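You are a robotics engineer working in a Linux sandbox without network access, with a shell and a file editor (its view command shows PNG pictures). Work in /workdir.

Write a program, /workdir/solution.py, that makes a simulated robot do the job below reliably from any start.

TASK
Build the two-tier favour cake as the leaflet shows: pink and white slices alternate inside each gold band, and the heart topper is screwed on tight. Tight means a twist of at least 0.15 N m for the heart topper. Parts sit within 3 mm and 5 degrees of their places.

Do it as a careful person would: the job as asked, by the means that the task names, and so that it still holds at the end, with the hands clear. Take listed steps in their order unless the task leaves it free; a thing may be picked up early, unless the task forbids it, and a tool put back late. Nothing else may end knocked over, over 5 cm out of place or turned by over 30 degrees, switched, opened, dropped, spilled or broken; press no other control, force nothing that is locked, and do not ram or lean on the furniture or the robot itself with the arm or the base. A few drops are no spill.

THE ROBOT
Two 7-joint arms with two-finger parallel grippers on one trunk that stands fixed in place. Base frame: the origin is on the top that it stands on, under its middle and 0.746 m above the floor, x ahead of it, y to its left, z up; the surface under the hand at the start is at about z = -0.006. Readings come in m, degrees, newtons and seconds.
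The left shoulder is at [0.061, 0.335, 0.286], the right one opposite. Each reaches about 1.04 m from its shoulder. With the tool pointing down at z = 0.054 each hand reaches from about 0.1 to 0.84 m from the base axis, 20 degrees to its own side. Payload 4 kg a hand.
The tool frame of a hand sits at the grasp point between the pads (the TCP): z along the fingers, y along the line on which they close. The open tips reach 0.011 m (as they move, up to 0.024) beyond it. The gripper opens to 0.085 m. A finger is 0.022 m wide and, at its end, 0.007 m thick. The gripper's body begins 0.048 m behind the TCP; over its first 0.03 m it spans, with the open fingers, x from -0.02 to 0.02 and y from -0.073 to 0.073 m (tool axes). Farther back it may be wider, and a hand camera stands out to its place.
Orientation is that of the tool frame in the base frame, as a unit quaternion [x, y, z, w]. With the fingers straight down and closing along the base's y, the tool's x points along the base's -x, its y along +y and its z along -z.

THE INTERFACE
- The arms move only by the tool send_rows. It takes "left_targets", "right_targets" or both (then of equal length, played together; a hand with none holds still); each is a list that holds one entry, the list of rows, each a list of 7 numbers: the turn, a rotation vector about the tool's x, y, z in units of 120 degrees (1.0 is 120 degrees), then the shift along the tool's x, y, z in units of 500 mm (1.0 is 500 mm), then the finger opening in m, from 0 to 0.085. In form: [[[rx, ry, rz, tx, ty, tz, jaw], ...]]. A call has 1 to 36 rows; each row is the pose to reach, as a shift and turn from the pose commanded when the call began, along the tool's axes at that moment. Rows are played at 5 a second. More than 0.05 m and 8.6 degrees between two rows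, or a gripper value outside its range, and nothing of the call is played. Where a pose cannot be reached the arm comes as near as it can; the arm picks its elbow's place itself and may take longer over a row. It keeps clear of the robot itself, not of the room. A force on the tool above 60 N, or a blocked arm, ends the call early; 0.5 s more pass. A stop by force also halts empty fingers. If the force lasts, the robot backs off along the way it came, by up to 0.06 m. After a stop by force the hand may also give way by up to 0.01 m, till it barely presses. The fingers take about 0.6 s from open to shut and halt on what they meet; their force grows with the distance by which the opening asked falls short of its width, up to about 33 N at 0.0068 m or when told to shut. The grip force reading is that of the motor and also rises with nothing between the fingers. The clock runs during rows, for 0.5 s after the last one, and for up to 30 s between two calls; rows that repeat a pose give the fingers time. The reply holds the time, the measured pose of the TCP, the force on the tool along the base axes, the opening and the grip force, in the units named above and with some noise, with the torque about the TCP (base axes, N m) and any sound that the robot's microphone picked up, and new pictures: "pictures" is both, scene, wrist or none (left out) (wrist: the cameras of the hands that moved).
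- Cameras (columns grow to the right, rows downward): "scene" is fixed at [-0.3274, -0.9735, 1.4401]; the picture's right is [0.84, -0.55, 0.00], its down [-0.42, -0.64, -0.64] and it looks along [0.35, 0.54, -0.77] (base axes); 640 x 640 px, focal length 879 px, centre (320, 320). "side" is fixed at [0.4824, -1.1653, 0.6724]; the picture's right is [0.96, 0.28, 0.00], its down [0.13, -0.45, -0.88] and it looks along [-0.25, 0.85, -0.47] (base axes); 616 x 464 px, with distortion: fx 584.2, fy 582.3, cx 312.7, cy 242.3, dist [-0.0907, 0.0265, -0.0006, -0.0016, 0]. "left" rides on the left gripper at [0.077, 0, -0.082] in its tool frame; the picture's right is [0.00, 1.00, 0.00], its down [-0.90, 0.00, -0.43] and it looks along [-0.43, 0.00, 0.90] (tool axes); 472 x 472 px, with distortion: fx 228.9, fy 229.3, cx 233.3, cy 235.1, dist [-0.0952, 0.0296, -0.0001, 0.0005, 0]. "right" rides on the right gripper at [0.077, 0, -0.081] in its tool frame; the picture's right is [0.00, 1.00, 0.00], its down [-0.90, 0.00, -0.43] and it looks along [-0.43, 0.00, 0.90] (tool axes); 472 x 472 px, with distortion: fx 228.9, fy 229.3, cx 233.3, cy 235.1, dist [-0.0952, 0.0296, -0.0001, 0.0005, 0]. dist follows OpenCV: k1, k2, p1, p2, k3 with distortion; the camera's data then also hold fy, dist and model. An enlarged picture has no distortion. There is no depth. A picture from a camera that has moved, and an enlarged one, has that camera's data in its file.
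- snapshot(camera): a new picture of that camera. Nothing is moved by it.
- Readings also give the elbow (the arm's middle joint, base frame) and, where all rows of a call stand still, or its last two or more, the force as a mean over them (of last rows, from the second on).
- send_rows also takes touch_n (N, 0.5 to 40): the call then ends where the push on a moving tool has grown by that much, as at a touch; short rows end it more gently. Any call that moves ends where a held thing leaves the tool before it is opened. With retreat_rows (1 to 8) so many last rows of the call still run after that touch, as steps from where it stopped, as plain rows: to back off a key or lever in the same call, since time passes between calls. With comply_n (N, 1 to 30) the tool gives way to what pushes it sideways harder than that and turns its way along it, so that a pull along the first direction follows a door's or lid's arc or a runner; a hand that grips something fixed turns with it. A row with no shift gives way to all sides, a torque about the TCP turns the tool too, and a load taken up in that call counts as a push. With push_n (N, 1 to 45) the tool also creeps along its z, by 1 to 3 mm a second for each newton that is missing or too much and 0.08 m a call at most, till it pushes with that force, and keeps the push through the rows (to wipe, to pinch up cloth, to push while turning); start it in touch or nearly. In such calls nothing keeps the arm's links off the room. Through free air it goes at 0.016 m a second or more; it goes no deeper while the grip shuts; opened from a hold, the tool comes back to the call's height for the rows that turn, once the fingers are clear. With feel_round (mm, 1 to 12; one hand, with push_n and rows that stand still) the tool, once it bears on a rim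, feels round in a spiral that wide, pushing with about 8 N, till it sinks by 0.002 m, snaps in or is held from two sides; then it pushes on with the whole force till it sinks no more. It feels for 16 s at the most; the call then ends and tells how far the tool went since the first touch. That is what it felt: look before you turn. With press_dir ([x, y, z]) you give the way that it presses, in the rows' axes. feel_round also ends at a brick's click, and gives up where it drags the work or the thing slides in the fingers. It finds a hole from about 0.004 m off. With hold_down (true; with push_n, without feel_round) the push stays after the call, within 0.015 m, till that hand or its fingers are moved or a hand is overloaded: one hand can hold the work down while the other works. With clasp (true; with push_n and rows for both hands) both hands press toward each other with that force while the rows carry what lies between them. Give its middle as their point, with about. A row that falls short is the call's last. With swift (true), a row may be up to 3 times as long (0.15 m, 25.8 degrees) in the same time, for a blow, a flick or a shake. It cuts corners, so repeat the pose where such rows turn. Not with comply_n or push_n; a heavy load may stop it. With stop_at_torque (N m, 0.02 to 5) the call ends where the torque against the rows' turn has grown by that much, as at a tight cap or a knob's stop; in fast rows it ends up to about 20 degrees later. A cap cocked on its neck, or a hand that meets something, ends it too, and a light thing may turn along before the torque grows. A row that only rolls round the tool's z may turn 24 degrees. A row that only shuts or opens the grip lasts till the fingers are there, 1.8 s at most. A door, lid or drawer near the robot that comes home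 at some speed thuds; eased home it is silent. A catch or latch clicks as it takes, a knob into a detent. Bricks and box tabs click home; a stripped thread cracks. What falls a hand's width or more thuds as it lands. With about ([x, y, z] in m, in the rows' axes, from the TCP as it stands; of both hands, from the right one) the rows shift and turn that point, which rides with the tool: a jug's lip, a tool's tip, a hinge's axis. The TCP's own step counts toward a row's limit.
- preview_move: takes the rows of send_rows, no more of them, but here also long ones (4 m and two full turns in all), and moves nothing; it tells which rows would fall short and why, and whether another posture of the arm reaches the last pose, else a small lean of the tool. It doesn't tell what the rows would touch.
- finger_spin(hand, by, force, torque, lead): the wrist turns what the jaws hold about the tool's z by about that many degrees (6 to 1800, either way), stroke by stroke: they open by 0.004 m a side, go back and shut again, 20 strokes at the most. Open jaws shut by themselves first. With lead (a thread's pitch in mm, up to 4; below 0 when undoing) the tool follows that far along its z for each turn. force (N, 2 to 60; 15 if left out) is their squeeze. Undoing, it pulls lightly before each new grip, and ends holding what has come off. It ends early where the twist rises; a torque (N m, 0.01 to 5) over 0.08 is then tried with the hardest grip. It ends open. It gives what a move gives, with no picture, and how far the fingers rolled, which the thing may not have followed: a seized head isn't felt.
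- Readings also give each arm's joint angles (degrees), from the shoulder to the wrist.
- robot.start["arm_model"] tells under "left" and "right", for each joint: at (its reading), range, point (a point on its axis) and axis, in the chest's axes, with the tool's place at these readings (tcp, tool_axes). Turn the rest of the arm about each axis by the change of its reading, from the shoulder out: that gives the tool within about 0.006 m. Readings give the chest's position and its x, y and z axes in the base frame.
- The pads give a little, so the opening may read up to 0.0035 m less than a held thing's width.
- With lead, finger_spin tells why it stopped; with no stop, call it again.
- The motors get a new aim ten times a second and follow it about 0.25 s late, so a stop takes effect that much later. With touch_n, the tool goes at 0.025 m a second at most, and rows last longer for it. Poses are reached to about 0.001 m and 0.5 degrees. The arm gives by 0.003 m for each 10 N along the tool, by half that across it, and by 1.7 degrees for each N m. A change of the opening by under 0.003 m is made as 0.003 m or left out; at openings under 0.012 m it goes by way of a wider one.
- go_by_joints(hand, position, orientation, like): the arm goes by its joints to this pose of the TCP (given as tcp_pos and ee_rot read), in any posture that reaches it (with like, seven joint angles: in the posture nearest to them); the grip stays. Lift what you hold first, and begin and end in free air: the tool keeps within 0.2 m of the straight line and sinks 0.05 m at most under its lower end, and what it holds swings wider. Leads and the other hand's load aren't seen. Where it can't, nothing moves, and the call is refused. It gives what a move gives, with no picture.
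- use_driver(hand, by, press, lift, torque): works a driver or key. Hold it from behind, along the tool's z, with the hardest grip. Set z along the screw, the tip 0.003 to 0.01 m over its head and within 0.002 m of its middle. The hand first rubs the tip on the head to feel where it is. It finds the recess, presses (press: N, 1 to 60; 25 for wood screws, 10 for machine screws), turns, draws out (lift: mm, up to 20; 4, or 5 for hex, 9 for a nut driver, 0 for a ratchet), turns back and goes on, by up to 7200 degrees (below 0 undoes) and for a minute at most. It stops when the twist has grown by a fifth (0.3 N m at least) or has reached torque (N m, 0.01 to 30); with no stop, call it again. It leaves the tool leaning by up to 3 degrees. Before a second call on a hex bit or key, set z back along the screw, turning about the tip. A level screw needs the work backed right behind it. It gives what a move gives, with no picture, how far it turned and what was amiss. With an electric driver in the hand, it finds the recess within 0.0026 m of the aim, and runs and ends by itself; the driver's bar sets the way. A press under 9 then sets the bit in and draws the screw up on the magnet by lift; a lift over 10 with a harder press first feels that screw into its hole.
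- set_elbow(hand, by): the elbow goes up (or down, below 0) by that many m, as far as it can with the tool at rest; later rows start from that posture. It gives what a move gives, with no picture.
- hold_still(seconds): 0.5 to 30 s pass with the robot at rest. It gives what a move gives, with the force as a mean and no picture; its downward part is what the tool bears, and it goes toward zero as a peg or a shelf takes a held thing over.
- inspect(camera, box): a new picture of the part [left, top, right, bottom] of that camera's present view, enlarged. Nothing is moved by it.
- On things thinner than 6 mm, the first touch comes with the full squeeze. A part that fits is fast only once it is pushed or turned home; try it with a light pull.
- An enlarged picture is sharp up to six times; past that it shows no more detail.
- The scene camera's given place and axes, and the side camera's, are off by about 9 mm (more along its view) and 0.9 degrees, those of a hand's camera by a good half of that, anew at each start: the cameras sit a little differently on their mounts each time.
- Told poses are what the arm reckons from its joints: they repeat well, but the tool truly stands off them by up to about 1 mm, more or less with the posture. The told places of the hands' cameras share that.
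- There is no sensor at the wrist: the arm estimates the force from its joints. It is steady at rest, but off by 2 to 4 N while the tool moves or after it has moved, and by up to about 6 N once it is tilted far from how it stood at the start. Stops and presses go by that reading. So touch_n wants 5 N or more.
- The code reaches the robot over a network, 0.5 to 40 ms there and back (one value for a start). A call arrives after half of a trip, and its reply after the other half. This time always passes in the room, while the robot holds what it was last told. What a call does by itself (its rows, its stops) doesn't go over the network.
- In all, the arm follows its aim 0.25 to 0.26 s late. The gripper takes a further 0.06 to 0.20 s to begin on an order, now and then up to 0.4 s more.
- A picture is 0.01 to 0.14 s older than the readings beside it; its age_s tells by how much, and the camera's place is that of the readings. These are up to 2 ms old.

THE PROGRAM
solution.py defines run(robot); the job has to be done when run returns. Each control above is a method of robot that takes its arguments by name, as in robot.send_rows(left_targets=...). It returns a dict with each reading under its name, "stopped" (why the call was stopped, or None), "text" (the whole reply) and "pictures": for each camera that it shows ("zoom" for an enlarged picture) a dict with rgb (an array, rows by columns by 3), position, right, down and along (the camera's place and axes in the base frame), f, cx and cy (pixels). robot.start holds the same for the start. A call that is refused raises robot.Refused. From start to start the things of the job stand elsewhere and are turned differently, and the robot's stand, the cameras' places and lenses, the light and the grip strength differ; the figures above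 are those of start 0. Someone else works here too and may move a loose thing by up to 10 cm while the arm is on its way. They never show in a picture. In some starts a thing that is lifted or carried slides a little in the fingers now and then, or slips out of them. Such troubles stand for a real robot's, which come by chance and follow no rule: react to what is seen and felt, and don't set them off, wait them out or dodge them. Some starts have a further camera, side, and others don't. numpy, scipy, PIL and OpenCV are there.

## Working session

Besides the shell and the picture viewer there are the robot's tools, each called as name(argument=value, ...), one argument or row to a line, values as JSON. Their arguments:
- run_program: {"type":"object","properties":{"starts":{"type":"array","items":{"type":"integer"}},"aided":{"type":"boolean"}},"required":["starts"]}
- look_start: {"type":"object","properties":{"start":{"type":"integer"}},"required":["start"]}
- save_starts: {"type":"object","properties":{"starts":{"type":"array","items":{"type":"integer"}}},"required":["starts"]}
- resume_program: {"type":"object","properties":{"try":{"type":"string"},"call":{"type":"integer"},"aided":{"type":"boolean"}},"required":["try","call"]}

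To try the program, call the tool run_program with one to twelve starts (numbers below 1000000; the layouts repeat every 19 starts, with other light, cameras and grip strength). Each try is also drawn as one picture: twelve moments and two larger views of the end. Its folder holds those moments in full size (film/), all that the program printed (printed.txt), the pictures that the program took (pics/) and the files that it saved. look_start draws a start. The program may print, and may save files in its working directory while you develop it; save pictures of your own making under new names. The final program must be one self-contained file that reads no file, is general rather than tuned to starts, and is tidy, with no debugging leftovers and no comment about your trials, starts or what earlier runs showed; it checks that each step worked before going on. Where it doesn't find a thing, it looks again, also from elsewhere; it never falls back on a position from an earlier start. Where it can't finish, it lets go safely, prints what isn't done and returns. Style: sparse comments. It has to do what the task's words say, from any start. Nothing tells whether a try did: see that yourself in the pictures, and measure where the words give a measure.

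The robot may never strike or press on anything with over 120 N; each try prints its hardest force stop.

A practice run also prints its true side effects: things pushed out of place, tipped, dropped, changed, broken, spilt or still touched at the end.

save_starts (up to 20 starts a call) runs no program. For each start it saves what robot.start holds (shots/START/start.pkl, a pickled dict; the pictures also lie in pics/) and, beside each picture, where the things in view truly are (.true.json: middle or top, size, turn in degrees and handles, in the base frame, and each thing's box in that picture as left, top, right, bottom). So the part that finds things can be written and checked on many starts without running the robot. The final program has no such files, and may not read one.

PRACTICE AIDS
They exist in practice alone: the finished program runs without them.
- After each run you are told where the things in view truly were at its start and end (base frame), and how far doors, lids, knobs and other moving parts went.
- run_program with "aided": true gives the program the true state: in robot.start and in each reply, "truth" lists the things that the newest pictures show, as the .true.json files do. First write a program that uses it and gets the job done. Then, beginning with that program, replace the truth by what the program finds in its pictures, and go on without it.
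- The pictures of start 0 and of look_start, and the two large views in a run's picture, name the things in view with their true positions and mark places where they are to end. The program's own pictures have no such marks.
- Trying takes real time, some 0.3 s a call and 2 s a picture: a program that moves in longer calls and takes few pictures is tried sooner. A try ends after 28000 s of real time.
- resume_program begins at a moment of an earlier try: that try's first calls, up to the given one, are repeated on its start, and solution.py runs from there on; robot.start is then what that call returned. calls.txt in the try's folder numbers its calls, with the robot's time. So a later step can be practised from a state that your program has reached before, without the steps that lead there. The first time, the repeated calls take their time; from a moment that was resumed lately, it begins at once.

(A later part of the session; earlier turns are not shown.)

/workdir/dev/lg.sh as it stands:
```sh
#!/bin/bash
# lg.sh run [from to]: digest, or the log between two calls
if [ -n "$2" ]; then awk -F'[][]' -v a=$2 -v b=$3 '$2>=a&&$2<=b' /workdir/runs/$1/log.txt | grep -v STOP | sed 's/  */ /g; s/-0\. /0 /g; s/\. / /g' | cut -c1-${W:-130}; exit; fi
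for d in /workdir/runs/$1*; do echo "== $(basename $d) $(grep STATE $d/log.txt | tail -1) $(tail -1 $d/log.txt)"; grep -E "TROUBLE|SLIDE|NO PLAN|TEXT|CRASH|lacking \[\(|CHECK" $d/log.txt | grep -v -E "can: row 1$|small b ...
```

run_program(
  starts=[19,21,22,24,28,23,26,30,31,35,36,37],
)

```text
start 19: the program ran to its end; ended at 942 s after 528 calls; force stops 0; side effects: none; picture: runs/027_start19/film.png
truly, at the start (base frame, m): cake board middle [0.271, -0.012, 0.07], turned -93.0 degrees; long white pillar middle [0.398, -0.397, 0.027], turned -64.0 degrees; large gold band middle [0.394, -0.233, 0.004], turned -93.0 degrees; silver tier plate middle [0.444, 0.09, 0.005], turned -93.0 degrees; short pink pillar middle [0.15, -0.344, 0.012], turned -72.0 degrees; small gold band middle [0.374, -0.227, 0.003], turned -83.0 degrees; large pink cake slice middle [0.229, 0.135, 0.023], turned -99.0 degrees; large white cake slice middle [0.096, 0.223, 0.023], turned -97.0 degrees; large pink cake slice middle [0.213, 0.246, 0.023], turned -58.0 degrees; large white cake slice middle [0.321, 0.133, 0.023], turned -96.0 degrees; large pink cake slice middle [0.245, 0.369, 0.023], turned -114.0 degrees; large white cake slice middle [0.327, 0.267, 0.023], turned -90.0 degrees; large pink cake slice middle [0.446, 0.227, 0.023], turned -95.0 degrees; large white cake slice middle [0.433, 0.345, 0.023], turned -74.0 degrees; small pink cake slice middle [0.078, -0.138, 0.018], turned -102.0 degrees; small white cake slice middle [0.189, -0.156, 0.018], turned -77.0 degrees
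truly, at the end (base frame, m): cake board middle [0.27, -0.01, 0.07], turned -92.0 degrees; long white pillar middle [0.271, -0.01, 0.044], turned -65.0 degrees; large gold band middle [0.271, -0.011, 0.017], turned -20.0 degrees; silver tier plate middle [0.27, -0.009, 0.088], turned 61.0 degrees; short pink pillar middle [0.27, -0.009, 0.117], turned -69.0 degrees; small gold band middle [0.27, -0.009, 0.09], turned -31.0 degrees; large pink cake slice middle [0.271, -0.059, 0.04], turned -179.0 degrees; large white cake slice middle [0.304, 0.023, 0.04], turned -44.0 degrees; large pink cake slice middle [0.27, 0.036, 0.04], turned 1.0 degrees; large white cake slice middle [0.237, 0.021, 0.04], turned 46.0 degrees; large pink cake slice middle [0.224, -0.011, 0.04], turned 91.0 degrees; large white cake slice middle [0.238, -0.044, 0.04], turned 136.0 degrees; large pink cake slice middle [0.317, -0.01, 0.04], turned -89.0 degrees; large white cake slice middle [0.305, -0.044, 0.04], turned -134.0 degrees; small pink cake slice middle [0.254, -0.038, 0.108], turned 150.0 degrees; small white cake slice middle [0.288, -0.038, 0.108], turned -150.0 degrees

start 21: the program ran to its end; ended at 1009 s after 583 calls; force stops 0; side effects: none; picture: runs/027_start21/film.png
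truly, at the start (base frame, m): cake board middle [0.255, 0.029, 0.074], turned -84.0 degrees; long white pillar middle [0.464, -0.319, 0.03], turned -108.0 degrees; large gold band middle [0.416, -0.174, 0.007], turned -91.0 degrees; silver tier plate middle [0.451, 0.151, 0.009], turned -83.0 degrees; short pink pillar middle [0.383, -0.297, 0.015], turned -64.0 degrees; small gold band middle [0.402, -0.192, 0.006], turned -87.0 degrees; large pink cake slice middle [0.169, 0.178, 0.026], turned -103.0 degrees; large white cake slice middle [0.196, 0.398, 0.026], turned -78.0 degrees; large pink cake slice middle [0.205, 0.287, 0.026], turned -87.0 degrees; large white cake slice middle [0.304, 0.181, 0.026], turned -93.0 degrees; large pink cake slice middle [0.3, 0.405, 0.026], turned -100.0 degrees; large white cake slice middle [0.293, 0.267, 0.026], turned -83.0 degrees; large pink cake slice middle [0.424, 0.279, 0.026], turned -81.0 degrees; large white cake slice middle [0.407, 0.38, 0.026], turned -64.0 degrees; small pink cake slice middle [0.131, -0.172, 0.021], turned -59.0 degrees; small white cake slice middle [0.102, -0.017, 0.021], turned -81.0 degrees
truly, at the end (base frame, m): cake board middle [0.255, 0.031, 0.074], turned -83.0 degrees; long white pillar middle [0.255, 0.03, 0.047], turned -46.0 degrees; large gold band middle [0.255, 0.03, 0.021], turned 0.0 degrees; silver tier plate middle [0.255, 0.03, 0.091], turned 68.0 degrees; short pink pillar middle [0.255, 0.031, 0.121], turned -110.0 degrees; small gold band middle [0.255, 0.03, 0.093], turned -4.0 degrees; large pink cake slice middle [0.302, 0.03, 0.043], turned -89.0 degrees; large white cake slice middle [0.288, 0.063, 0.043], turned -44.0 degrees; large pink cake slice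 middle [0.208, 0.03, 0.043], turned 91.0 degrees; large white cake slice middle [0.221, 0.062, 0.043], turned 46.0 degrees; large pink cake slice middle [0.254, 0.076, 0.043], turned 0.0 degrees; large white cake slice middle [0.288, -0.003, 0.043], turned -134.0 degrees; large pink cake slice middle [0.256, -0.016, 0.043], turned -180.0 degrees; large white cake slice middle [0.223, -0.002, 0.043], turned 136.0 degrees; small pink cake slice middle [0.287, 0.03, 0.111], turned -89.0 degrees; small white cake slice middle [0.222, 0.031, 0.111], turned 91.0 degrees

start 22: the program ran to its end; ended at 1021 s after 579 calls; force stops 0; side effects: none; picture: runs/027_start22/film.png
truly, at the start (base frame, m): cake board middle [0.279, 0.075, 0.068], turned -100.0 degrees; long white pillar middle [0.335, -0.258, 0.024], turned -107.0 degrees; large gold band middle [0.389, -0.15, 0.001], turned -98.0 degrees; silver tier plate middle [0.468, 0.167, 0.002], turned -98.0 degrees; short pink pillar middle [0.137, -0.254, 0.009], turned -127.0 degrees; small gold band middle [0.382, -0.165, 0.0], turned -106.0 degrees; large pink cake slice middle [0.127, 0.204, 0.02], turned -101.0 degrees; large white cake slice middle [0.269, 0.423, 0.02], turned -68.0 degrees; large pink cake slice middle [0.202, 0.32, 0.02], turned -132.0 degrees; large white cake slice middle [0.319, 0.219, 0.02], turned -86.0 degrees; large pink cake slice middle [0.377, 0.417, 0.02], turned -92.0 degrees; large white cake slice middle [0.335, 0.314, 0.02], turned -74.0 degrees; large pink cake slice middle [0.45, 0.296, 0.02], turned -84.0 degrees; large white cake slice middle [0.495, 0.376, 0.02], turned -94.0 degrees; small pink cake slice middle [0.077, -0.102, 0.015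], turned -102.0 degrees; small white cake slice middle [0.092, 0.028, 0.015], turned -104.0 degrees
truly, at the end (base frame, m): cake board middle [0.279, 0.077, 0.068], turned -100.0 degrees; long white pillar middle [0.279, 0.076, 0.041], turned -137.0 degrees; large gold band middle [0.279, 0.076, 0.014], turned 37.0 degrees; silver tier plate middle [0.28, 0.077, 0.085], turned 51.0 degrees; short pink pillar middle [0.28, 0.077, 0.115], turned 157.0 degrees; small gold band middle [0.28, 0.076, 0.087], turned 127.0 degrees; large pink cake slice middle [0.279, 0.028, 0.037], turned 180.0 degrees; large white cake slice middle [0.246, 0.043, 0.037], turned 135.0 degrees; large pink cake slice middle [0.327, 0.076, 0.037], turned -90.0 degrees; large white cake slice middle [0.313, 0.043, 0.037], turned -135.0 degrees; large pink cake slice middle [0.28, 0.123, 0.037], turned 0.0 degrees; large white cake slice middle [0.247, 0.109, 0.037], turned 45.0 degrees; large pink cake slice middle [0.233, 0.076, 0.037], turned 90.0 degrees; large white cake slice middle [0.313, 0.109, 0.037], turned -45.0 degrees; small pink cake slice middle [0.263, 0.048, 0.105], turned 149.0 degrees; small white cake slice middle [0.247, 0.077, 0.105], turned 90.0 degrees

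start 24: the program ran to its end; ended at 1025 s after 578 calls; force stops 0; side effects: none; picture: runs/027_start24/film.png
truly, at the start (base frame, m): cake board middle [0.279, -0.092, 0.069], turned -81.0 degrees; long white pillar middle [0.362, -0.506, 0.026], turned -77.0 degrees; large gold band middle [0.442, -0.294, 0.003], turned -85.0 degrees; silver tier plate middle [0.446, 0.032, 0.004], turned -85.0 degrees; short pink pillar middle [0.238, -0.443, 0.011], turned -69.0 degrees; small gold band middle [0.443, -0.283, 0.002], turned -84.0 degrees; large pink cake slice middle [0.114, -0.033, 0.022], turned -94.0 degrees; large white cake slice middle [0.108, 0.173, 0.022], turned -87.0 degrees; large pink cake slice middle [0.199, 0.135, 0.022], turned -84.0 degrees; large white cake slice middle [0.317, 0.07, 0.022], turned -84.0 degrees; large pink cake slice middle [0.279, 0.271, 0.022], turned -97.0 degrees; large white cake slice middle [0.307, 0.156, 0.022], turned -103.0 degrees; large pink cake slice middle [0.407, 0.142, 0.022], turned -84.0 degrees; large white cake slice middle [0.372, 0.27, 0.022], turned -86.0 degrees; small pink cake slice middle [0.149, -0.267, 0.017], turned -69.0 degrees; small white cake slice middle [0.118, -0.163, 0.017], turned -106.0 degrees
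truly, at the end (base frame, m): cake board middle [0.279, -0.09, 0.069], turned -80.0 degrees; long white pillar middle [0.28, -0.089, 0.043], turned -68.0 degrees; large gold band middle [0.28, -0.089, 0.016], turned 5.0 degrees; silver tier plate middle [0.28, -0.09, 0.087], turned 125.0 degrees; short pink pillar middle [0.28, -0.09, 0.117], turned -40.0 degrees; small gold band middle [0.28, -0.09, 0.089], turned -138.0 degrees; large pink cake slice middle [0.28, -0.136, 0.039], turned -179.0 degrees; large white cake slice middle [0.246, -0.057, 0.039], turned 45.0 degrees; large pink cake slice middle [0.279, -0.043, 0.039], turned 0.0 degrees; large white cake slice middle [0.313, -0.122, 0.039], turned -135.0 degrees; large pink cake slice middle [0.327, -0.089, 0.039], turned -90.0 degrees; large white cake slice middle [0.313, -0.057, 0.039], turned -44.0 degrees; large pink cake slice middle [0.233, -0.091, 0.039], turned 90.0 degrees; large white cake slice middle [0.247, -0.123, 0.039], turned 135.0 degrees; small pink cake slice middle [0.265, -0.119, 0.107], turned 150.0 degrees; small white cake slice middle [0.248, -0.09, 0.107], turned 90.0 degrees

start 28: the program ran to its end; ended at 1014 s after 576 calls; force stops 0; side effects: none; picture: runs/027_start28/film.png
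truly, at the start (base frame, m): cake board middle [0.26, 0.06, 0.073], turned -95.0 degrees; long white pillar middle [0.357, -0.286, 0.03], turned -109.0 degrees; large gold band middle [0.396, -0.157, 0.007], turned -94.0 degrees; silver tier plate middle [0.439, 0.062, 0.008], turned -94.0 degrees; short pink pillar middle [0.298, -0.341, 0.015], turned -98.0 degrees; small gold band middle [0.383, -0.173, 0.006], turned -101.0 degrees; large pink cake slice middle [0.112, 0.168, 0.026], turned -76.0 degrees; large white cake slice middle [0.177, 0.436, 0.026], turned -69.0 degrees; large pink cake slice middle [0.221, 0.244, 0.026], turned -72.0 degrees; large white cake slice middle [0.426, 0.199, 0.026], turned -106.0 degrees; large pink cake slice middle [0.306, 0.426, 0.026], turned -86.0 degrees; large white cake slice middle [0.291, 0.338, 0.026], turned -88.0 degrees; large pink cake slice middle [0.426, 0.283, 0.026], turned -96.0 degrees; large white cake slice middle [0.395, 0.401, 0.026], turned -101.0 degrees; small pink cake slice middle [0.134, -0.126, 0.021], turned -99.0 degrees; small white cake slice middle [0.106, 0.025, 0.021], turned -67.0 degrees
truly, at the end (base frame, m): cake board middle [0.262, 0.058, 0.073], turned -94.0 degrees; long white pillar middle [0.262, 0.058, 0.047], turned -108.0 degrees; large gold band middle [0.263, 0.059, 0.02], turned 28.0 degrees; silver tier plate middle [0.262, 0.058, 0.091], turned 57.0 degrees; short pink pillar middle [0.262, 0.058, 0.12], turned -144.0 degrees; small gold band middle [0.262, 0.055, 0.094], turned 28.0 degrees; large pink cake slice middle [0.263, 0.106, 0.043], turned 1.0 degrees; large white cake slice middle [0.23, 0.024, 0.043], turned 136.0 degrees; large pink cake slice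 middle [0.264, 0.012, 0.043], turned -179.0 degrees; large white cake slice middle [0.296, 0.092, 0.043], turned -44.0 degrees; large pink cake slice middle [0.31, 0.059, 0.043], turned -89.0 degrees; large white cake slice middle [0.297, 0.026, 0.043], turned -134.0 degrees; large pink cake slice middle [0.217, 0.057, 0.043], turned 91.0 degrees; large white cake slice middle [0.23, 0.092, 0.043], turned 46.0 degrees; small pink cake slice middle [0.247, 0.03, 0.111], turned 151.0 degrees; small white cake slice middle [0.279, 0.085, 0.111], turned -30.0 degrees

start 23: the program ran to its end; ended at 999 s after 558 calls; force stops 0; side effects: none; picture: runs/027_start23/film.png
truly, at the start (base frame, m): cake board middle [0.229, -0.106, 0.071], turned -79.0 degrees; long white pillar middle [0.436, -0.45, 0.027], turned -79.0 degrees; large gold band middle [0.436, -0.29, 0.004], turned -77.0 degrees; silver tier plate middle [0.4, 0.007, 0.005], turned -86.0 degrees; short pink pillar middle [0.324, -0.497, 0.012], turned -65.0 degrees; small gold band middle [0.421, -0.297, 0.003], turned -63.0 degrees; large pink cake slice middle [0.136, 0.029, 0.023], turned -76.0 degrees; large white cake slice middle [0.085, 0.218, 0.023], turned -68.0 degrees; large pink cake slice middle [0.125, 0.135, 0.023], turned -82.0 degrees; large white cake slice middle [0.239, 0.05, 0.023], turned -74.0 degrees; large pink cake slice middle [0.212, 0.263, 0.023], turned -60.0 degrees; large white cake slice middle [0.227, 0.165, 0.023], turned -80.0 degrees; large pink cake slice middle [0.345, 0.147, 0.023], turned -81.0 degrees; large white cake slice middle [0.306, 0.257, 0.023], turned -77.0 degrees; small pink cake slice middle [0.196, -0.345, 0.018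], turned -77.0 degrees; small white cake slice middle [0.217, -0.251, 0.018], turned -74.0 degrees
truly, at the end (base frame, m): cake board middle [0.228, -0.105, 0.071], turned -77.0 degrees; long white pillar middle [0.229, -0.105, 0.044], turned -77.0 degrees; large gold band middle [0.228, -0.106, 0.017], turned -105.0 degrees; silver tier plate middle [0.229, -0.105, 0.088], turned -114.0 degrees; short pink pillar middle [0.229, -0.105, 0.118], turned -51.0 degrees; small gold band middle [0.229, -0.105, 0.09], turned -117.0 degrees; large pink cake slice middle [0.23, -0.154, 0.04], turned -178.0 degrees; large white cake slice middle [0.261, -0.072, 0.04], turned -43.0 degrees; large pink cake slice middle [0.227, -0.06, 0.04], turned 2.0 degrees; large white cake slice middle [0.262, -0.137, 0.04], turned -133.0 degrees; large pink cake slice middle [0.275, -0.105, 0.04], turned -88.0 degrees; large white cake slice middle [0.193, -0.074, 0.04], turned 47.0 degrees; large pink cake slice middle [0.182, -0.108, 0.04], turned 92.0 degrees; large white cake slice middle [0.196, -0.14, 0.04], turned 137.0 degrees; small pink cake slice middle [0.212, -0.077, 0.108], turned 32.0 degrees; small white cake slice middle [0.247, -0.135, 0.108], turned -148.0 degrees

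start 26: the program ran to its end; ended at 1099 s after 627 calls; force stops 0; side effects: none; picture: runs/027_start26/film.png
truly, at the start (base frame, m): cake board middle [0.258, 0.055, 0.07], turned -100.0 degrees; long white pillar middle [0.333, -0.321, 0.026], turned -60.0 degrees; large gold band middle [0.385, -0.165, 0.003], turned -100.0 degrees; silver tier plate middle [0.453, 0.085, 0.005], turned -102.0 degrees; short pink pillar middle [0.186, -0.347, 0.011], turned -64.0 degrees; small gold band middle [0.392, -0.159, 0.002], turned -106.0 degrees; large pink cake slice middle [0.257, 0.21, 0.022], turned -97.0 degrees; large white cake slice middle [0.166, 0.359, 0.022], turned -79.0 degrees; large pink cake slice middle [0.272, 0.312, 0.022], turned -117.0 degrees; large white cake slice middle [0.342, 0.184, 0.022], turned -100.0 degrees; large pink cake slice middle [0.36, 0.408, 0.022], turned -94.0 degrees; large white cake slice middle [0.362, 0.277, 0.022], turned -99.0 degrees; large pink cake slice middle [0.459, 0.21, 0.022], turned -104.0 degrees; large white cake slice middle [0.459, 0.373, 0.022], turned -69.0 degrees; small pink cake slice middle [0.08, -0.093, 0.017], turned -129.0 degrees; small white cake slice middle [0.119, 0.024, 0.017], turned -107.0 degrees
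truly, at the end (base frame, m): cake board middle [0.259, 0.054, 0.07], turned -100.0 degrees; long white pillar middle [0.259, 0.054, 0.043], turned -68.0 degrees; large gold band middle [0.26, 0.053, 0.017], turned 4.0 degrees; silver tier plate middle [0.26, 0.053, 0.088], turned 46.0 degrees; short pink pillar middle [0.26, 0.054, 0.117], turned -114.0 degrees; small gold band middle [0.259, 0.055, 0.089], turned 6.0 degrees; large pink cake slice middle [0.213, 0.054, 0.039], turned 90.0 degrees; large white cake slice middle [0.293, 0.02, 0.039], turned -135.0 degrees; large pink cake slice middle [0.307, 0.053, 0.039], turned -90.0 degrees; large white cake slice middle [0.293, 0.087, 0.039], turned -45.0 degrees; large pink cake slice middle [0.26, 0.101, 0.039], turned 0.0 degrees; large white cake slice middle [0.226, 0.02, 0.039], turned 135.0 degrees; large pink cake slice middle [0.26, 0.007, 0.039], turned -180.0 degrees; large white cake slice middle [0.228, 0.087, 0.039], turned 45.0 degrees; small pink cake slice middle [0.241, 0.027, 0.107], turned 149.0 degrees; small white cake slice middle [0.226, 0.055, 0.107], turned 89.0 degrees

start 30: the program ran to its end; ended at 1054 s after 583 calls; force stops 0; side effects: none; picture: runs/027_start30/film.png
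truly, at the start (base frame, m): cake board middle [0.249, -0.087, 0.073], turned -81.0 degrees; long white pillar middle [0.373, -0.437, 0.03], turned -54.0 degrees; large gold band middle [0.408, -0.283, 0.007], turned -85.0 degrees; silver tier plate middle [0.415, 0.032, 0.008], turned -86.0 degrees; short pink pillar middle [0.295, -0.435, 0.015], turned -49.0 degrees; small gold band middle [0.398, -0.289, 0.006], turned -81.0 degrees; large pink cake slice middle [0.132, 0.062, 0.026], turned -81.0 degrees; large white cake slice middle [0.169, 0.254, 0.026], turned -70.0 degrees; large pink cake slice middle [0.188, 0.163, 0.026], turned -81.0 degrees; large white cake slice middle [0.251, 0.068, 0.026], turned -101.0 degrees; large pink cake slice middle [0.269, 0.256, 0.026], turned -76.0 degrees; large white cake slice middle [0.283, 0.169, 0.026], turned -86.0 degrees; large pink cake slice middle [0.393, 0.171, 0.026], turned -96.0 degrees; large white cake slice middle [0.367, 0.285, 0.026], turned -65.0 degrees; small pink cake slice middle [0.103, -0.236, 0.021], turned -105.0 degrees; small white cake slice middle [0.18, -0.273, 0.021], turned -78.0 degrees
truly, at the end (base frame, m): cake board middle [0.247, -0.084, 0.073], turned -88.0 degrees; long white pillar middle [0.248, -0.084, 0.047], turned -61.0 degrees; large gold band middle [0.248, -0.085, 0.02], turned -106.0 degrees; silver tier plate middle [0.248, -0.085, 0.091], turned -122.0 degrees; short pink pillar middle [0.248, -0.084, 0.12], turned -29.0 degrees; small gold band middle [0.248, -0.086, 0.093], turned -128.0 degrees; large pink cake slice middle [0.243, -0.131, 0.043], turned 173.0 degrees; large white cake slice middle [0.284, -0.056, 0.043], turned -51.0 degrees; large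 pink cake slice middle [0.253, -0.038, 0.043], turned -6.0 degrees; large white cake slice middle [0.219, -0.047, 0.043], turned 38.0 degrees; large pink cake slice middle [0.294, -0.089, 0.043], turned -97.0 degrees; large white cake slice middle [0.211, -0.113, 0.043], turned 129.0 degrees; large pink cake slice middle [0.202, -0.079, 0.043], turned 83.0 degrees; large white cake slice middle [0.277, -0.121, 0.043], turned -141.0 degrees; small pink cake slice middle [0.281, -0.089, 0.111], turned -97.0 degrees; small white cake slice middle [0.267, -0.059, 0.111], turned -38.0 degrees

start 31: the program ran to its end; ended at 964 s after 552 calls; force stops 0; side effects: none; picture: runs/027_start31/film.png
truly, at the start (base frame, m): cake board middle [0.278, -0.06, 0.067], turned -83.0 degrees; long white pillar middle [0.423, -0.381, 0.023], turned -113.0 degrees; large gold band middle [0.437, -0.256, 0.0], turned -83.0 degrees; silver tier plate middle [0.43, 0.071, 0.002], turned -83.0 degrees; short pink pillar middle [0.25, -0.42, 0.008], turned -76.0 degrees; small gold band middle [0.446, -0.233, -0.001], turned -81.0 degrees; large pink cake slice middle [0.115, 0.023, 0.019], turned -90.0 degrees; large white cake slice middle [0.089, 0.143, 0.019], turned -96.0 degrees; large pink cake slice middle [0.186, 0.154, 0.019], turned -99.0 degrees; large white cake slice middle [0.308, 0.09, 0.019], turned -90.0 degrees; large pink cake slice middle [0.188, 0.306, 0.019], turned -81.0 degrees; large white cake slice middle [0.279, 0.212, 0.019], turned -77.0 degrees; large pink cake slice middle [0.379, 0.193, 0.019], turned -87.0 degrees; large white cake slice middle [0.374, 0.314, 0.019], turned -87.0 degrees; small pink cake slice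 middle [0.144, -0.238, 0.014], turned -102.0 degrees; small white cake slice middle [0.231, -0.225, 0.014], turned -82.0 degrees
truly, at the end (base frame, m): cake board middle [0.278, -0.059, 0.067], turned -81.0 degrees; long white pillar middle [0.279, -0.059, 0.04], turned -111.0 degrees; large gold band middle [0.279, -0.059, 0.014], turned -110.0 degrees; silver tier plate middle [0.278, -0.059, 0.085], turned 144.0 degrees; short pink pillar middle [0.278, -0.059, 0.114], turned -45.0 degrees; small gold band middle [0.279, -0.059, 0.086], turned -150.0 degrees; large pink cake slice middle [0.278, -0.011, 0.036], turned 2.0 degrees; large white cake slice middle [0.312, -0.025, 0.036], turned -43.0 degrees; large pink cake slice middle [0.326, -0.058, 0.036], turned -88.0 degrees; large white cake slice middle [0.245, -0.026, 0.036], turned 47.0 degrees; large pink cake slice middle [0.231, -0.06, 0.036], turned 92.0 degrees; large white cake slice middle [0.247, -0.093, 0.036], turned 137.0 degrees; large pink cake slice middle [0.28, -0.106, 0.036], turned -178.0 degrees; large white cake slice middle [0.313, -0.091, 0.036], turned -133.0 degrees; small pink cake slice middle [0.312, -0.058, 0.104], turned -88.0 degrees; small white cake slice middle [0.294, -0.03, 0.104], turned -28.0 degrees

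start 35: the program ran to its end; ended at 1008 s after 574 calls; force stops 0; side effects: none; picture: runs/027_start35/film.png
truly, at the start (base frame, m): cake board middle [0.248, 0.08, 0.068], turned -106.0 degrees; long white pillar middle [0.343, -0.323, 0.025], turned -109.0 degrees; large gold band middle [0.336, -0.155, 0.002], turned -104.0 degrees; silver tier plate middle [0.449, 0.152, 0.003], turned -104.0 degrees; short pink pillar middle [0.119, -0.258, 0.01], turned -76.0 degrees; small gold band middle [0.333, -0.167, 0.001], turned -117.0 degrees; large pink cake slice middle [0.228, 0.257, 0.021], turned -100.0 degrees; large white cake slice middle [0.18, 0.444, 0.021], turned -111.0 degrees; large pink cake slice middle [0.193, 0.351, 0.021], turned -97.0 degrees; large white cake slice middle [0.311, 0.237, 0.021], turned -105.0 degrees; large pink cake slice middle [0.365, 0.43, 0.021], turned -73.0 degrees; large white cake slice middle [0.32, 0.336, 0.021], turned -118.0 degrees; large pink cake slice middle [0.418, 0.286, 0.021], turned -116.0 degrees; large white cake slice middle [0.493, 0.361, 0.021], turned -98.0 degrees; small pink cake slice middle [0.079, -0.039, 0.016], turned -119.0 degrees; small white cake slice middle [0.085, 0.051, 0.016], turned -102.0 degrees
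truly, at the end (base frame, m): cake board middle [0.249, 0.08, 0.068], turned -106.0 degrees; long white pillar middle [0.25, 0.079, 0.041], turned -124.0 degrees; large gold band middle [0.25, 0.08, 0.015], turned 46.0 degrees; silver tier plate middle [0.249, 0.079, 0.086], turned -122.0 degrees; short pink pillar middle [0.249, 0.079, 0.115], turned -169.0 degrees; small gold band middle [0.251, 0.078, 0.089], turned -77.0 degrees; large pink cake slice middle [0.25, 0.033, 0.038], turned 180.0 degrees; large white cake slice middle [0.217, 0.047, 0.038], turned 135.0 degrees; large pink cake slice middle [0.297, 0.08, 0.038], turned -90.0 degrees; large white cake slice middle [0.283, 0.047, 0.038], turned -135.0 degrees; large pink cake slice middle [0.203, 0.079, 0.038], turned 90.0 degrees; large white cake slice middle [0.217, 0.112, 0.038], turned 45.0 degrees; large pink cake slice middle [0.25, 0.126, 0.038], turned 0.0 degrees; large white cake slice middle [0.284, 0.113, 0.038], turned -45.0 degrees; small pink cake slice middle [0.233, 0.049, 0.106], turned 150.0 degrees; small white cake slice middle [0.217, 0.077, 0.106], turned 91.0 degrees

start 36: the program ran to its end; ended at 153 s after 46 calls; force stops 0; side effects: none; picture: runs/027_start36/film.png
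truly, at the start (base frame, m): cake board middle [0.215, 0.136, 0.076], turned -97.0 degrees; long white pillar middle [0.206, -0.283, 0.032], turned -115.0 degrees; large gold band middle [0.346, -0.104, 0.009], turned -96.0 degrees; silver tier plate middle [0.403, 0.186, 0.011], turned -93.0 degrees; short pink pillar middle [0.149, -0.161, 0.017], turned -114.0 degrees; small gold band middle [0.354, -0.104, 0.008], turned -98.0 degrees; large pink cake slice middle [0.171, 0.288, 0.029], turned -96.0 degrees; large white cake slice middle [0.185, 0.502, 0.029], turned -62.0 degrees; large pink cake slice middle [0.177, 0.389, 0.029], turned -99.0 degrees; large white cake slice middle [0.273, 0.274, 0.029], turned -101.0 degrees; large pink cake slice middle [0.28, 0.46, 0.029], turned -104.0 degrees; large white cake slice middle [0.298, 0.371, 0.029], turned -82.0 degrees; large pink cake slice middle [0.445, 0.307, 0.029], turned -114.0 degrees; large white cake slice middle [0.438, 0.456, 0.029], turned -101.0 degrees; small pink cake slice middle [0.155, -0.084, 0.024], turned -106.0 degrees; small white cake slice middle [0.101, -0.019, 0.024], turned -89.0 degrees
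truly, at the end (base frame, m): cake board middle [0.215, 0.136, 0.076], turned -97.0 degrees; long white pillar middle [0.206, -0.283, 0.032], turned -115.0 degrees; large gold band middle [0.346, -0.104, 0.009], turned -96.0 degrees; silver tier plate middle [0.403, 0.186, 0.011], turned -93.0 degrees; short pink pillar middle [0.149, -0.161, 0.017], turned -114.0 degrees; small gold band middle [0.354, -0.104, 0.008], turned -98.0 degrees; large pink cake slice middle [0.171, 0.288, 0.029], turned -96.0 degrees; large white cake slice middle [0.185, 0.502, 0.029], turned -62.0 degrees; large pink cake slice middle [0.177, 0.389, 0.029], turned -99.0 degrees; large white cake slice middle [0.273, 0.274, 0.029], turned -101.0 degrees; large pink cake slice middle [0.28, 0.46, 0.029], turned -104.0 degrees; large white cake slice middle [0.298, 0.371, 0.029], turned -82.0 degrees; large pink cake slice middle [0.445, 0.307, 0.029], turned -114.0 degrees; large white cake slice middle [0.438, 0.456, 0.029], turned -101.0 degrees; small pink cake slice middle [0.155, -0.084, 0.024], turned -106.0 degrees; small white cake slice middle [0.101, -0.019, 0.024], turned -89.0 degrees
Stopped, because the right camera could not be calibrated. Not done: long pillar, large band, large slice, tier plate, short pillar, small band, small slice, heart topper.

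start 37: the program ran to its end; ended at 969 s after 569 calls; force stops 0; side effects: none; picture: runs/027_start37/film.png
truly, at the start (base frame, m): cake board middle [0.255, 0.099, 0.067], turned -92.0 degrees; long white pillar middle [0.386, -0.295, 0.023], turned -112.0 degrees; large gold band middle [0.379, -0.121, 0.0], turned -92.0 degrees; silver tier plate middle [0.427, 0.164, 0.002], turned -92.0 degrees; short pink pillar middle [0.28, -0.315, 0.008], turned -92.0 degrees; small gold band middle [0.362, -0.122, -0.001], turned -90.0 degrees; large pink cake slice middle [0.102, 0.133, 0.019], turned -101.0 degrees; large white cake slice middle [0.213, 0.433, 0.019], turned -116.0 degrees; large pink cake slice middle [0.19, 0.284, 0.019], turned -75.0 degrees; large white cake slice middle [0.302, 0.239, 0.019], turned -100.0 degrees; large pink cake slice middle [0.31, 0.464, 0.019], turned -99.0 degrees; large white cake slice middle [0.3, 0.337, 0.019], turned -102.0 degrees; large pink cake slice middle [0.406, 0.303, 0.019], turned -67.0 degrees; large white cake slice middle [0.431, 0.401, 0.019], turned -88.0 degrees; small pink cake slice middle [0.112, -0.105, 0.014], turned -63.0 degrees; small white cake slice middle [0.115, -0.029, 0.014], turned -107.0 degrees
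truly, at the end (base frame, m): cake board middle [0.256, 0.099, 0.067], turned -91.0 degrees; large gold band middle [0.256, 0.099, 0.014], turned 74.0 degrees; silver tier plate middle [0.256, 0.1, 0.085], turned -135.0 degrees; short pink pillar middle [0.256, 0.1, 0.114], turned -138.0 degrees; small gold band middle [0.255, 0.101, 0.086], turned 64.0 degrees; large pink cake slice middle [0.257, 0.052, 0.036], turned -178.0 degrees; large white cake slice middle [0.29, 0.067, 0.036], turned -133.0 degrees; large pink cake slice middle [0.303, 0.1, 0.036], turned -88.0 degrees; large white cake slice middle [0.288, 0.133, 0.036], turned -43.0 degrees; large pink cake slice middle [0.21, 0.098, 0.036], turned 92.0 degrees; large white cake slice middle [0.224, 0.065, 0.036], turned 137.0 degrees; large pink cake slice middle [0.255, 0.145, 0.036], turned 2.0 degrees; large white cake slice middle [0.223, 0.131, 0.036], turned 46.0 degrees; small pink cake slice middle [0.289, 0.1, 0.104], turned -89.0 degrees; small white cake slice middle [0.272, 0.129, 0.104], turned -27.0 degrees; small pink cake slice middle [0.24, 0.071, 0.104], turned 152.0 degrees
```

```bash
cd /workdir/dev; sed -i 's/grep -v -E "can: row 1$|small band.\*SLIDE"/grep -v -E "can: row 1$|SLIDE|NO PLAN red"/' lg.sh; H=14 ./lg.sh 027; grep -h "level" ../runs/027_start*/log.txt | cut -d' ' -f3- | paste - -; for s in 28 35; do grep -B16 "seated gold small" ../runs/027_start$s/log.txt | sed 's/  */ /g' | cut -c1-130; done
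```

```text
== 027_start19 [474] STATE 474 0 21 [528] real 1401 cpu 86
[159] held pink large slice d [ 0.9 0.1 -0.7] [ 0.8 -0.7 3.7] m 0.93 s 0.74 SLIDE
[221] held white large slice d [-0.3 -0. -0.6] [ 0.2 0.5 -5.8] m 0.88 s 0.70 SLIDE
[419] held white small slice d [ 0.2 -0.3 -0.6] [0.1 0.1 2.3] m 0.87 s 0.74 SLIDE
[527] CHECK tight
== 027_start21 [511] STATE 511 0 21 [583] real 1615 cpu 89
[369] TROUBLE the pink small slice is not where it was
[458] NO PLAN red heart topper [ 255.3 -337. ]
[582] CHECK tight
== 027_start22 [521] STATE 521 0 21 [579] real 1561 cpu 88
[89] TROUBLE the white large slice is not where it was
[350] CHECK seated white small slice [ 2.2 0.7 -0. ] [ 0. 0. -0.1]
[350] CHECK seated white small slice [ 2.2 0.7 -0. ] [ 0. 0. -0.1]
[477] NO PLAN red heart topper [ 227.7 -337.2]
[578] CHECK tight
== 027_start23 [499] STATE 499 0 21 [558] real 1544 cpu 89
[177] held white large slice d [ 2.6 -0.9 -0.7] [-0.1 -1.7 0. ] m 0.91 s 0.61 SLIDE
[443] NO PLAN red heart topper [ 202.9 -473.2]
[557] CHECK tight
== 027_start24 [511] STATE 511 0 21 [578] real 1629 cpu 92
[113] held white large slice d [-0.4 0.1 -0.8] [ 0. 0. -5.8] m 0.91 s 0.70 SLIDE
[177] held pink large slice d [ 0.5 0.1 -0.3] [ 0.5 -0.4 4.2] m 0.85 s 0.74 SLIDE
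[238] TROUBLE the white large slice is not where it was
[429] held pink small slice d [ 1.5 0.5 -0.4] [-0.5 -0.6 -5.9] m 0.91 s 0.71 SLIDE
[432] TROUBLE the fingers have no room to set the pink small slice down
[436] TROUBLE the fingers have no room to set the pink small slice down
[468] NO PLAN red heart topper [ 168.5 -422.3]
[577] CHECK tight
== 027_start26 [568] STATE 568 0 21 [627] real 1667 cpu 92
[146] TROUBLE the pink large slice does not go down
[154] TROUBLE the pink large slice does not go down
[162] TROUBLE the pink large slice does not go down
[167] held pink large slice d [-1.1 -0.1 1.8] [ 0.1 -0.4 -0.3] m 0.75 s 0.63 SLIDE
[498] NO PLAN red heart topper [ 108.9 -220. ]
[626] CHECK tight
== 027_start28 [513] STATE 513 0 21 [576] real 1578 cpu 86
[155] TROUBLE the pink large slice is not where it was
[575] CHECK tight
== 027_start30 [512] STATE 512 0 21 [583] real 1669 cpu 86
[235] TROUBLE the pink large slice is not where it was
[429] held pink small slice d [-1.4 0.1 1.7] [-0. 0.5 0. ] m 0.90 s 0.68 SLIDE
[459] NO PLAN red heart topper [ 224. -486.8]
[582] CHECK tight
== 027_start31 [498] STATE 498 0 21 [552] real 1486 cpu 85
[551] CHECK tight
== 027_start35 [520] STATE 520 0 21 [574] real 1533 cpu 88
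[95] TROUBLE the left hand did not get there (stopped in row 4 (left hand): the held thing left the tool
[434] held pink small slice d [-1.4 -0.3 1.2] [ 0.2 0.2 -0.2] m 0.84 s 0.59 SLIDE
[436] held pink small slice d [ 1. -0.4 -2.1] [-0. -0.1 -4.5] m 0.87 s 0.58 SLIDE
[573] CHECK tight
== 027_start36  [46] real 274 cpu 50
[43] TROUBLE the right camera could not be calibrated
== 027_start37 [515] STATE 515 0 21 [569] real 1547 cpu 91
[242] held pink large slice d [-0.1 -0.1 -0.5] [ 0.1 -0.1 -4. ] m 0.93 s 0.71 SLIDE
[365] CHECK seated pink small slice [ 1.1 0.9 -0.1] [ 0. 0. -6.8]
[365] CHECK seated pink small slice [ 1.1 0.9 -0.1] [ 0. 0. -6.8]
[451] CHECK seated white small slice [ 0.3 -0.2 -0.1] [-0. 0. 4.5]
[451] CHECK seated white small slice [ 0.3 -0.2 -0.1] [-0. 0. 4.5]
[568] CHECK tight
left -6.2 -5.6	right -5.9 -5.6
left -3.0 -2.7	right -2.2 -2.4
left -9.2 -8.8	right -8.3 -9.0
left -6.3 -4.2	right -5.1 -4.7
left -7.6 -6.8	right -7.4 -6.9
left -7.3 -6.5	right -5.8 -6.3
left -4.5 -3.1	right -1.3 -2.2
left -3.3 -2.2	right -3.4 -2.3
left -10.1 -9.0	right -10.1 -8.2
left -9.4 -8.0	right -8.4 -8.1
left -10.5 -9.0	right -9.9 -9.1
[315] measure gold small band at [ 383.8 -172.5 -1.4] d [ 0.5 0.9 -0. ] [-0. -0. -0.] m 1.00 s 1.00
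[317] measure gold small band at [ 383.8 -171.8 -1.3] d [-0. 0.6 0.1] [-0. 0. -0.] m 0.97 s 0.88
[318] guarded False err [ 0.6 -0.1 0.4] [-1. 1.1 0.8]
[319] jaws 0.0 3.1 27.5 [-1.2 1.3 0.9]
[321] held gold small band d [ 5.9 0.1 -3.9] [-0.5 0.1 6.5] m 0.99 s 0.60 SLIDE
[323] held gold small band d [ 0.2 -0.1 -0.3] [-0.1 -0. 0.4] m 0.86 s 0.51 
[324] place_cake white cake board at [259.6 59.7 -1.5] d [-0.5 1.7 0.6] [0. 0. 0.] m 0.80 s 0.32
[324] measure_cake white cake board at [259.6 59.7 -1.5] d [ 0. -0.1 -0. ] [ 0. -0. 0.] m 0.85 s 0.09
[324] measure_cake white tier plate at [259.7 59.3 80.5] d [-0.1 -0. 0.2] [ 0. -0. 0.] m 0.86 s 0.45
[326] guarded False err [ 0.5 -0.1 0.5] [-0.7 2.5 -1.4]
[327] guarded False err [ 0.5 -0.2 0.2] [-1.3 2.4 -2. ]
[328] jaws 8.1 8.2 0.0 [-1.4 2.5 -2.2]
[331] measure gold small band at [260. 59.7 85.9] d [0.3 0.3 0.4] [ 0. -0. 0.] m 0.96 s 0.91
[332] place_cake white cake board at [259.8 59.8 -1.5] d [0.2 0.2 0.7] [ 0. 0. -0.] m 0.91 s 0.34
[332] measure_cake white cake board at [259.7 59.7 -1.5] d [-0.2 -0.1 -0. ] [ 0. -0. -0.] m 0.86 s 0.12
[332] measure_cake white tier plate at [259.8 59.7 80.7] d [-0.2 0.2 0.1] [-0. -0. -0.] m 0.84 s 0.48
[332] seated gold small band [ 0.3 -0. 0.4] [ -0. -0. 150.]
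[322] measure gold small band at [ 333.3 -167.6 -7.8] d [-0.4 -0. 0.2] [ 0. -0. -0.] m 1.00 s 0.62
[323] guarded False err [-0.3 -0.1 0.3] [0.8 0. 2.1]
[324] jaws 0.0 3.2 16.8 [0.8 0.4 1.5]
[326] held gold small band d [-3.2 -0.6 -1.6] [-0.2 -0.6 -2.9] m 1.00 s 0.54 SLIDE
[328] held gold small band d [-0.4 -0.4 -0.5] [-0. -2.7 0.3] m 0.99 s 0.53 SLIDE
[330] held gold small band d [-0. -0. 0.] [ 0. -0. 0.] m 1.00 s 0.53 
[331] place_cake white cake board at [248.9 79.9 -8.2] d [ 0.5 -0.1 -0.2] [-0. -0. 0.] m 0.82 s 0.21
[331] measure_cake white cake board at [249.2 80.2 -8.3] d [ 0.3 0.3 -0. ] [ 0. -0. 0.] m 0.95 s 0.07
[331] measure_cake white tier plate at [249.6 79.6 74.4] d [ 0.1 -0. -0. ] [-0. 0. 0.] m 0.82 s 0.33
[333] guarded False err [0.2 0.3 0.7] [0.7 0.2 1.6]
[334] guarded False err [-0.1 -0.2 0.4] [ 1.7 -0.2 0.4]
[335] jaws 7.7 8.0 0.1 [2.6 2. 2.3]
[338] measure gold small band at [249.8 79.7 78.7] d [ 0.2 0.1 -0. ] [-0. -0. -0.] m 1.00 s 0.67
[339] place_cake white cake board at [249.3 79.9 -8.2] d [ 0.2 -0.3 -0.2] [ 0. -0. 0.] m 0.81 s 0.21
[339] measure_cake white cake board at [249.8 79.9 -8.2] d [ 0.4 0. -0. ] [ 0. -0. 0.] m 0.87 s 0.11
[339] measure_cake white tier plate at [249.8 79.4 74.3] d [-0. 0.1 -0.1] [-0. -0. 0.] m 0.79 s 0.40
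[339] seated gold small band [ 0.1 0.3 -0. ] [ -0. 0. 165.]
```

```bash
cd /workdir/dev; cat lg.sh | tail -1 | cut -c150-330; for s in 28 35; do echo == $s; awk -F'[][]' '$2>=333' ../runs/027_start$s/log.txt | grep -E "PLAN.*slice|measure_cake (gold|white tier)|guarded True|seated" | sed 's/  */ /g' | cut -c1-125 | head -30; done;  W=130 ./lg.sh 027_start26 128 148
```

```text
|CRASH|lacking \[\(|CHECK" $d/log.txt | grep -v -E "can: row 1$|small band.*SLIDE" | sed 's/  */ /g; s/the force on the tool changed.*/touch/; s/; the commanded.*//' | cut -c1-130 |
== 28
[333] PLAN white small slice right from [ 181.9 -253.4] to [277.5 29.2 88.5] -60 facing 23 tilt -27 cost 1.9
[345] measure_cake white tier plate at [260. 58. 79.9] d [-0.2 0.2 -0. ] [-0. -0. -0.] m 0.88 s 0.29
[345] measure_cake gold small band at [260.6 58. 85. ] d [ 0.1 0.1 -0.1] [-0. 0. -0.] m 0.99 s 0.73
[352] seated white small slice [ 0.6 0.8 -0.1] [ 0. 0. -0.1]
[354] PLAN pink small slice left from [ 137.2 -126.7] to [242.7 27.5 86.8] -120 facing 0 tilt 0 cost 1.0
[367] measure_cake white tier plate at [261.1 58.4 78.9] d [ 0.1 -0.1 -0. ] [-0. -0. -0.] m 0.78 s 0.25
[367] measure_cake gold small band at [261.6 58.6 83.9] d [-0. 0.1 -0.1] [-0. 0. -0.] m 0.96 s 0.62
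[374] seated pink small slice [ 1. 0.1 -0.1] [ 0. -0. 0.2]
[376] PLAN pink small slice right from [ 272.1 -241.3] to [243.7 89. 87.7] 120 facing 0 tilt -18 cost 1.1
[388] measure_cake white tier plate at [260.3 59.2 80.3] d [0.1 0.2 0.1] [ 0. -0. 0.] m 0.84 s 0.27
[388] measure_cake gold small band at [260.6 59.3 85.4] d [-0.1 -0. 0.1] [ 0. -0. 0.] m 0.97 s 0.62
[395] seated pink small slice [ 0.3 -0.7 0.1] [-0. 0. 0.1]
[396] PLAN white small slice right from [ 253.2 -163.1] to [225.3 59.2 88.1] 180 facing 0 tilt -27 cost 1.3
[409] measure_cake white tier plate at [260.4 59.2 80.2] d [-0. 0.1 0. ] [-0. 0. 0.] m 0.87 s 0.21
[409] measure_cake gold small band at [260.7 59.1 85.2] d [ 0. -0. 0.] [-0. 0. -0.] m 0.97 s 0.49
[416] seated white small slice [ 0.7 -0.3 0. ] [ 0. 0. -0.2]
[417] PLAN white small slice right from [108.3 24.5] to [278.1 89.7 87.9] 60 facing -22 tilt 0 cost 0.8
[430] measure_cake white tier plate at [260.8 58.8 80.1] d [ 0.4 0.3 -0. ] [-0. 0. -0.] m 0.71 s 0.21
[430] measure_cake gold small band at [260.7 58.4 85.2] d [-0.1 0.1 0. ] [-0. -0. -0.] m 0.97 s 0.44
[437] seated white small slice [ 0.7 -0.2 -0. ] [0. 0. 0.1]
[439] PLAN pink small slice left from [241.2 -81.3] to [295.9 58.6 87. ] 0 facing 23 tilt 0 cost 0.8
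[451] measure_cake white tier plate at [262. 59.1 79. ] d [ 0.1 -0.2 -0. ] [-0. 0. -0.] m 0.64 s 0.21
[451] measure_cake gold small band at [261.8 59. 84. ] d [-0. 0.1 -0. ] [-0. 0. -0.] m 0.97 s 0.44
[458] seated pink small slice [ 0.6 -0.4 0. ] [-0. -0. 0.1]
[486] guarded True err [ 0.4 -0.4 9.4] [ 0.5 0.4 -0.2]
[489] guarded True err [-0.4 0.7 8.9] [ 0.5 -0.2 -1.3]
[492] guarded True err [0.5 0. 9. ] [ 0. 0.1 -0.1]
[495] guarded True err [0. 0.4 8.5] [-0.6 0.3 0.4]
[498] guarded True err [-0.3 -0.4 9.4] [-0.5 -0.4 0.3]
[501] guarded True err [ 0.5 -0.4 9.5] [-0.3 -0.5 -0.1]
== 35
[339] measure_cake white tier plate at [249.8 79.4 74.3] d [-0. 0.1 -0.1] [-0. -0. 0.] m 0.79 s 0.40
[339] seated gold small band [ 0.1 0.3 -0. ] [ -0. 0. 165.]
[341] PLAN pink small slice right from [ 203.8 -196.7] to [285. 79.5 81.8] 0 facing 0 tilt -27 cost 1.5
[354] measure_cake white tier plate at [249.3 79.6 74.4] d [-0.1 0. -0.1] [-0. -0. -0.] m 0.94 s 0.29
[354] measure_cake gold small band at [249.4 79.8 78.9] d [-0.1 -0. 0. ] [-0. 0. -0.] m 0.96 s 0.71
[361] seated pink small slice [ 2. -0.1 -0.2] [ 0. -0. -0.2]
[363] PLAN white small slice left from [ 112.9 -141.9] to [266.9 110.2 82. ] 60 facing 0 tilt 10 cost 1.4
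[376] measure_cake white tier plate at [249.2 80. 74.7] d [ 0.1 0.3 -0. ] [-0. 0. -0.] m 0.66 s 0.27
[376] measure_cake gold small band at [249.2 79.9 79.3] d [ 0.1 -0.1 0.1] [-0. 0. 0.] m 0.95 s 0.56
[383] seated white small slice [ 1. -0.2 -0.1] [-0. 0. -0.]
[384] PLAN pink small slice left from [147.9 -53.8] to [231.6 110.4 82.2] 120 facing -158 tilt -10 cost 1.1
[397] measure_cake white tier plate at [249.4 79.6 74.5] d [-0.1 -0.2 -0.1] [-0. -0. -0.] m 0.89 s 0.46
[397] measure_cake gold small band at [249.6 79.7 79.2] d [0.1 0.1 0. ] [ 0. 0. -0.] m 0.94 s 0.71
[404] seated pink small slice [-1. -0.4 -0.1] [-0. 0. 0.5]
[405] PLAN white small slice left from [ 222.2 -116.3] to [267.1 49.1 82. ] -60 facing 0 tilt 0 cost 0.7
[417] measure_cake white tier plate at [249.6 79.5 74.4] d [ 0.2 -0.4 -0. ] [0. 0. 0.] m 0.70 s 0.24
[417] measure_cake gold small band at [249.6 80.1 79.1] d [ 0. 0. -0.] [ 0. -0. 0.] m 0.94 s 0.54
[424] seated white small slice [ 0.8 0.5 -0.1] [ 0. -0. -0.]
[425] PLAN pink small slice left from [ 81.9 -39.7] to [232. 49.3 82. ] -120 facing 0 tilt 0 cost 0.5
[439] measure_cake white tier plate at [249.3 79.5 74.5] d [-0.3 0.1 0. ] [-0. 0. -0.] m 0.78 s 0.23
[439] measure_cake gold small band at [249.7 79.9 79.2] d [ 0.1 -0.1 0. ] [-0. 0. 0.] m 0.99 s 0.50
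[446] seated pink small slice [0.3 0.3 0. ] [0. 0. 0.2]
[448] PLAN white small slice right from [88.2 50.7] to [214.3 79.7 82. ] 180 facing -158 tilt 0 cost 1.7
[462] measure_cake white tier plate at [249.3 79.4 74.4] d [ 0.1 0.3 -0. ] [ 0. 0. -0.] m 0.83 s 0.29
[462] measure_cake gold small band at [249.5 79.5 79.1] d [-0.1 -0. -0. ] [ 0. -0. -0.] m 0.88 s 0.28
[469] seated white small slice [-1.1 -0.2 -0.1] [-0. 0. 0.5]
[490] guarded True err [-0.2 -0. 9.3] [ 0.5 0.7 -0.8]
[493] guarded True err [-0. 0.4 9.2] [ 0.1 0.3 -0.7]
[496] guarded True err [-0. 0. 9.] [0.2 0.1 1.2]
[499] guarded True err [ 0.2 -0.1 8.7] [ 1.2 0.6 -1.6]
[128] measure white large slice at [298.2 14.9 9.8] d [ 0.5 -0.6 -0.3] [0 0 -0.2] m 0.96 s 0.95
[128] seated white large slice [ 0.8 -0.1 -0.3] [ 0 0 -0.2]
[128] STATE 128 16 5
[129] PLAN pink large slice left from [466.5 208 ] to [205.7 53.6 10.1] 180 facing 0 tilt 18 cost 0.6
[132] measure pink large slice at [467.7 208.4 -3.5] d [1.3 0.4 2.9] [0 0 0.] m 0.99 s 1.00
[134] measure pink large slice at [467.8 208.4 -3.4] d [ 0.1 0 0.1] [ 0 0 -0.] m 0.88 s 0.74
[135] guarded False err [ 0.4 0.2 -0.4] [-0.3 -0.1 0.3]
[136] jaws 0.0 18.7 42.9 [ 0.4 -0.1 2 ]
[138] held pink large slice d [ 0.1 -0.4 -0.3] [ 0 0 -0.1] m 0.81 s 0.63 
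[141] held pink large slice d [0 0 0.1] [ 0 0 0.] m 0.81 s 0.63 
[142] place_cake white cake board at [258.8 54.2 -6.5] d [-0.5 0 0 ] [0 0 -0.] m 0.63 s 0.35
[142] measure_cake white cake board at [259.2 53.9 -6.5] d [ 0.3 -0.4 0 ] [0 0 0.] m 0.71 s 0.26
[142] measure_cake gold large band at [259.4 53.1 7.4] d [0 0 0.] [0 0 -0.] m 0.88 s 0.29
[144] guarded False err [-0.1 -0.4 0.1] [-1 -0.4 0.5]
[145] guarded True err [ 0.1 -0.4 3.4] [-0.8 -0.3 -0.3]
[146] guarded True err [0.3 0 3.4] [-1.2 -0.3 0.4]
[146] TROUBLE the pink large slice does not go down
```

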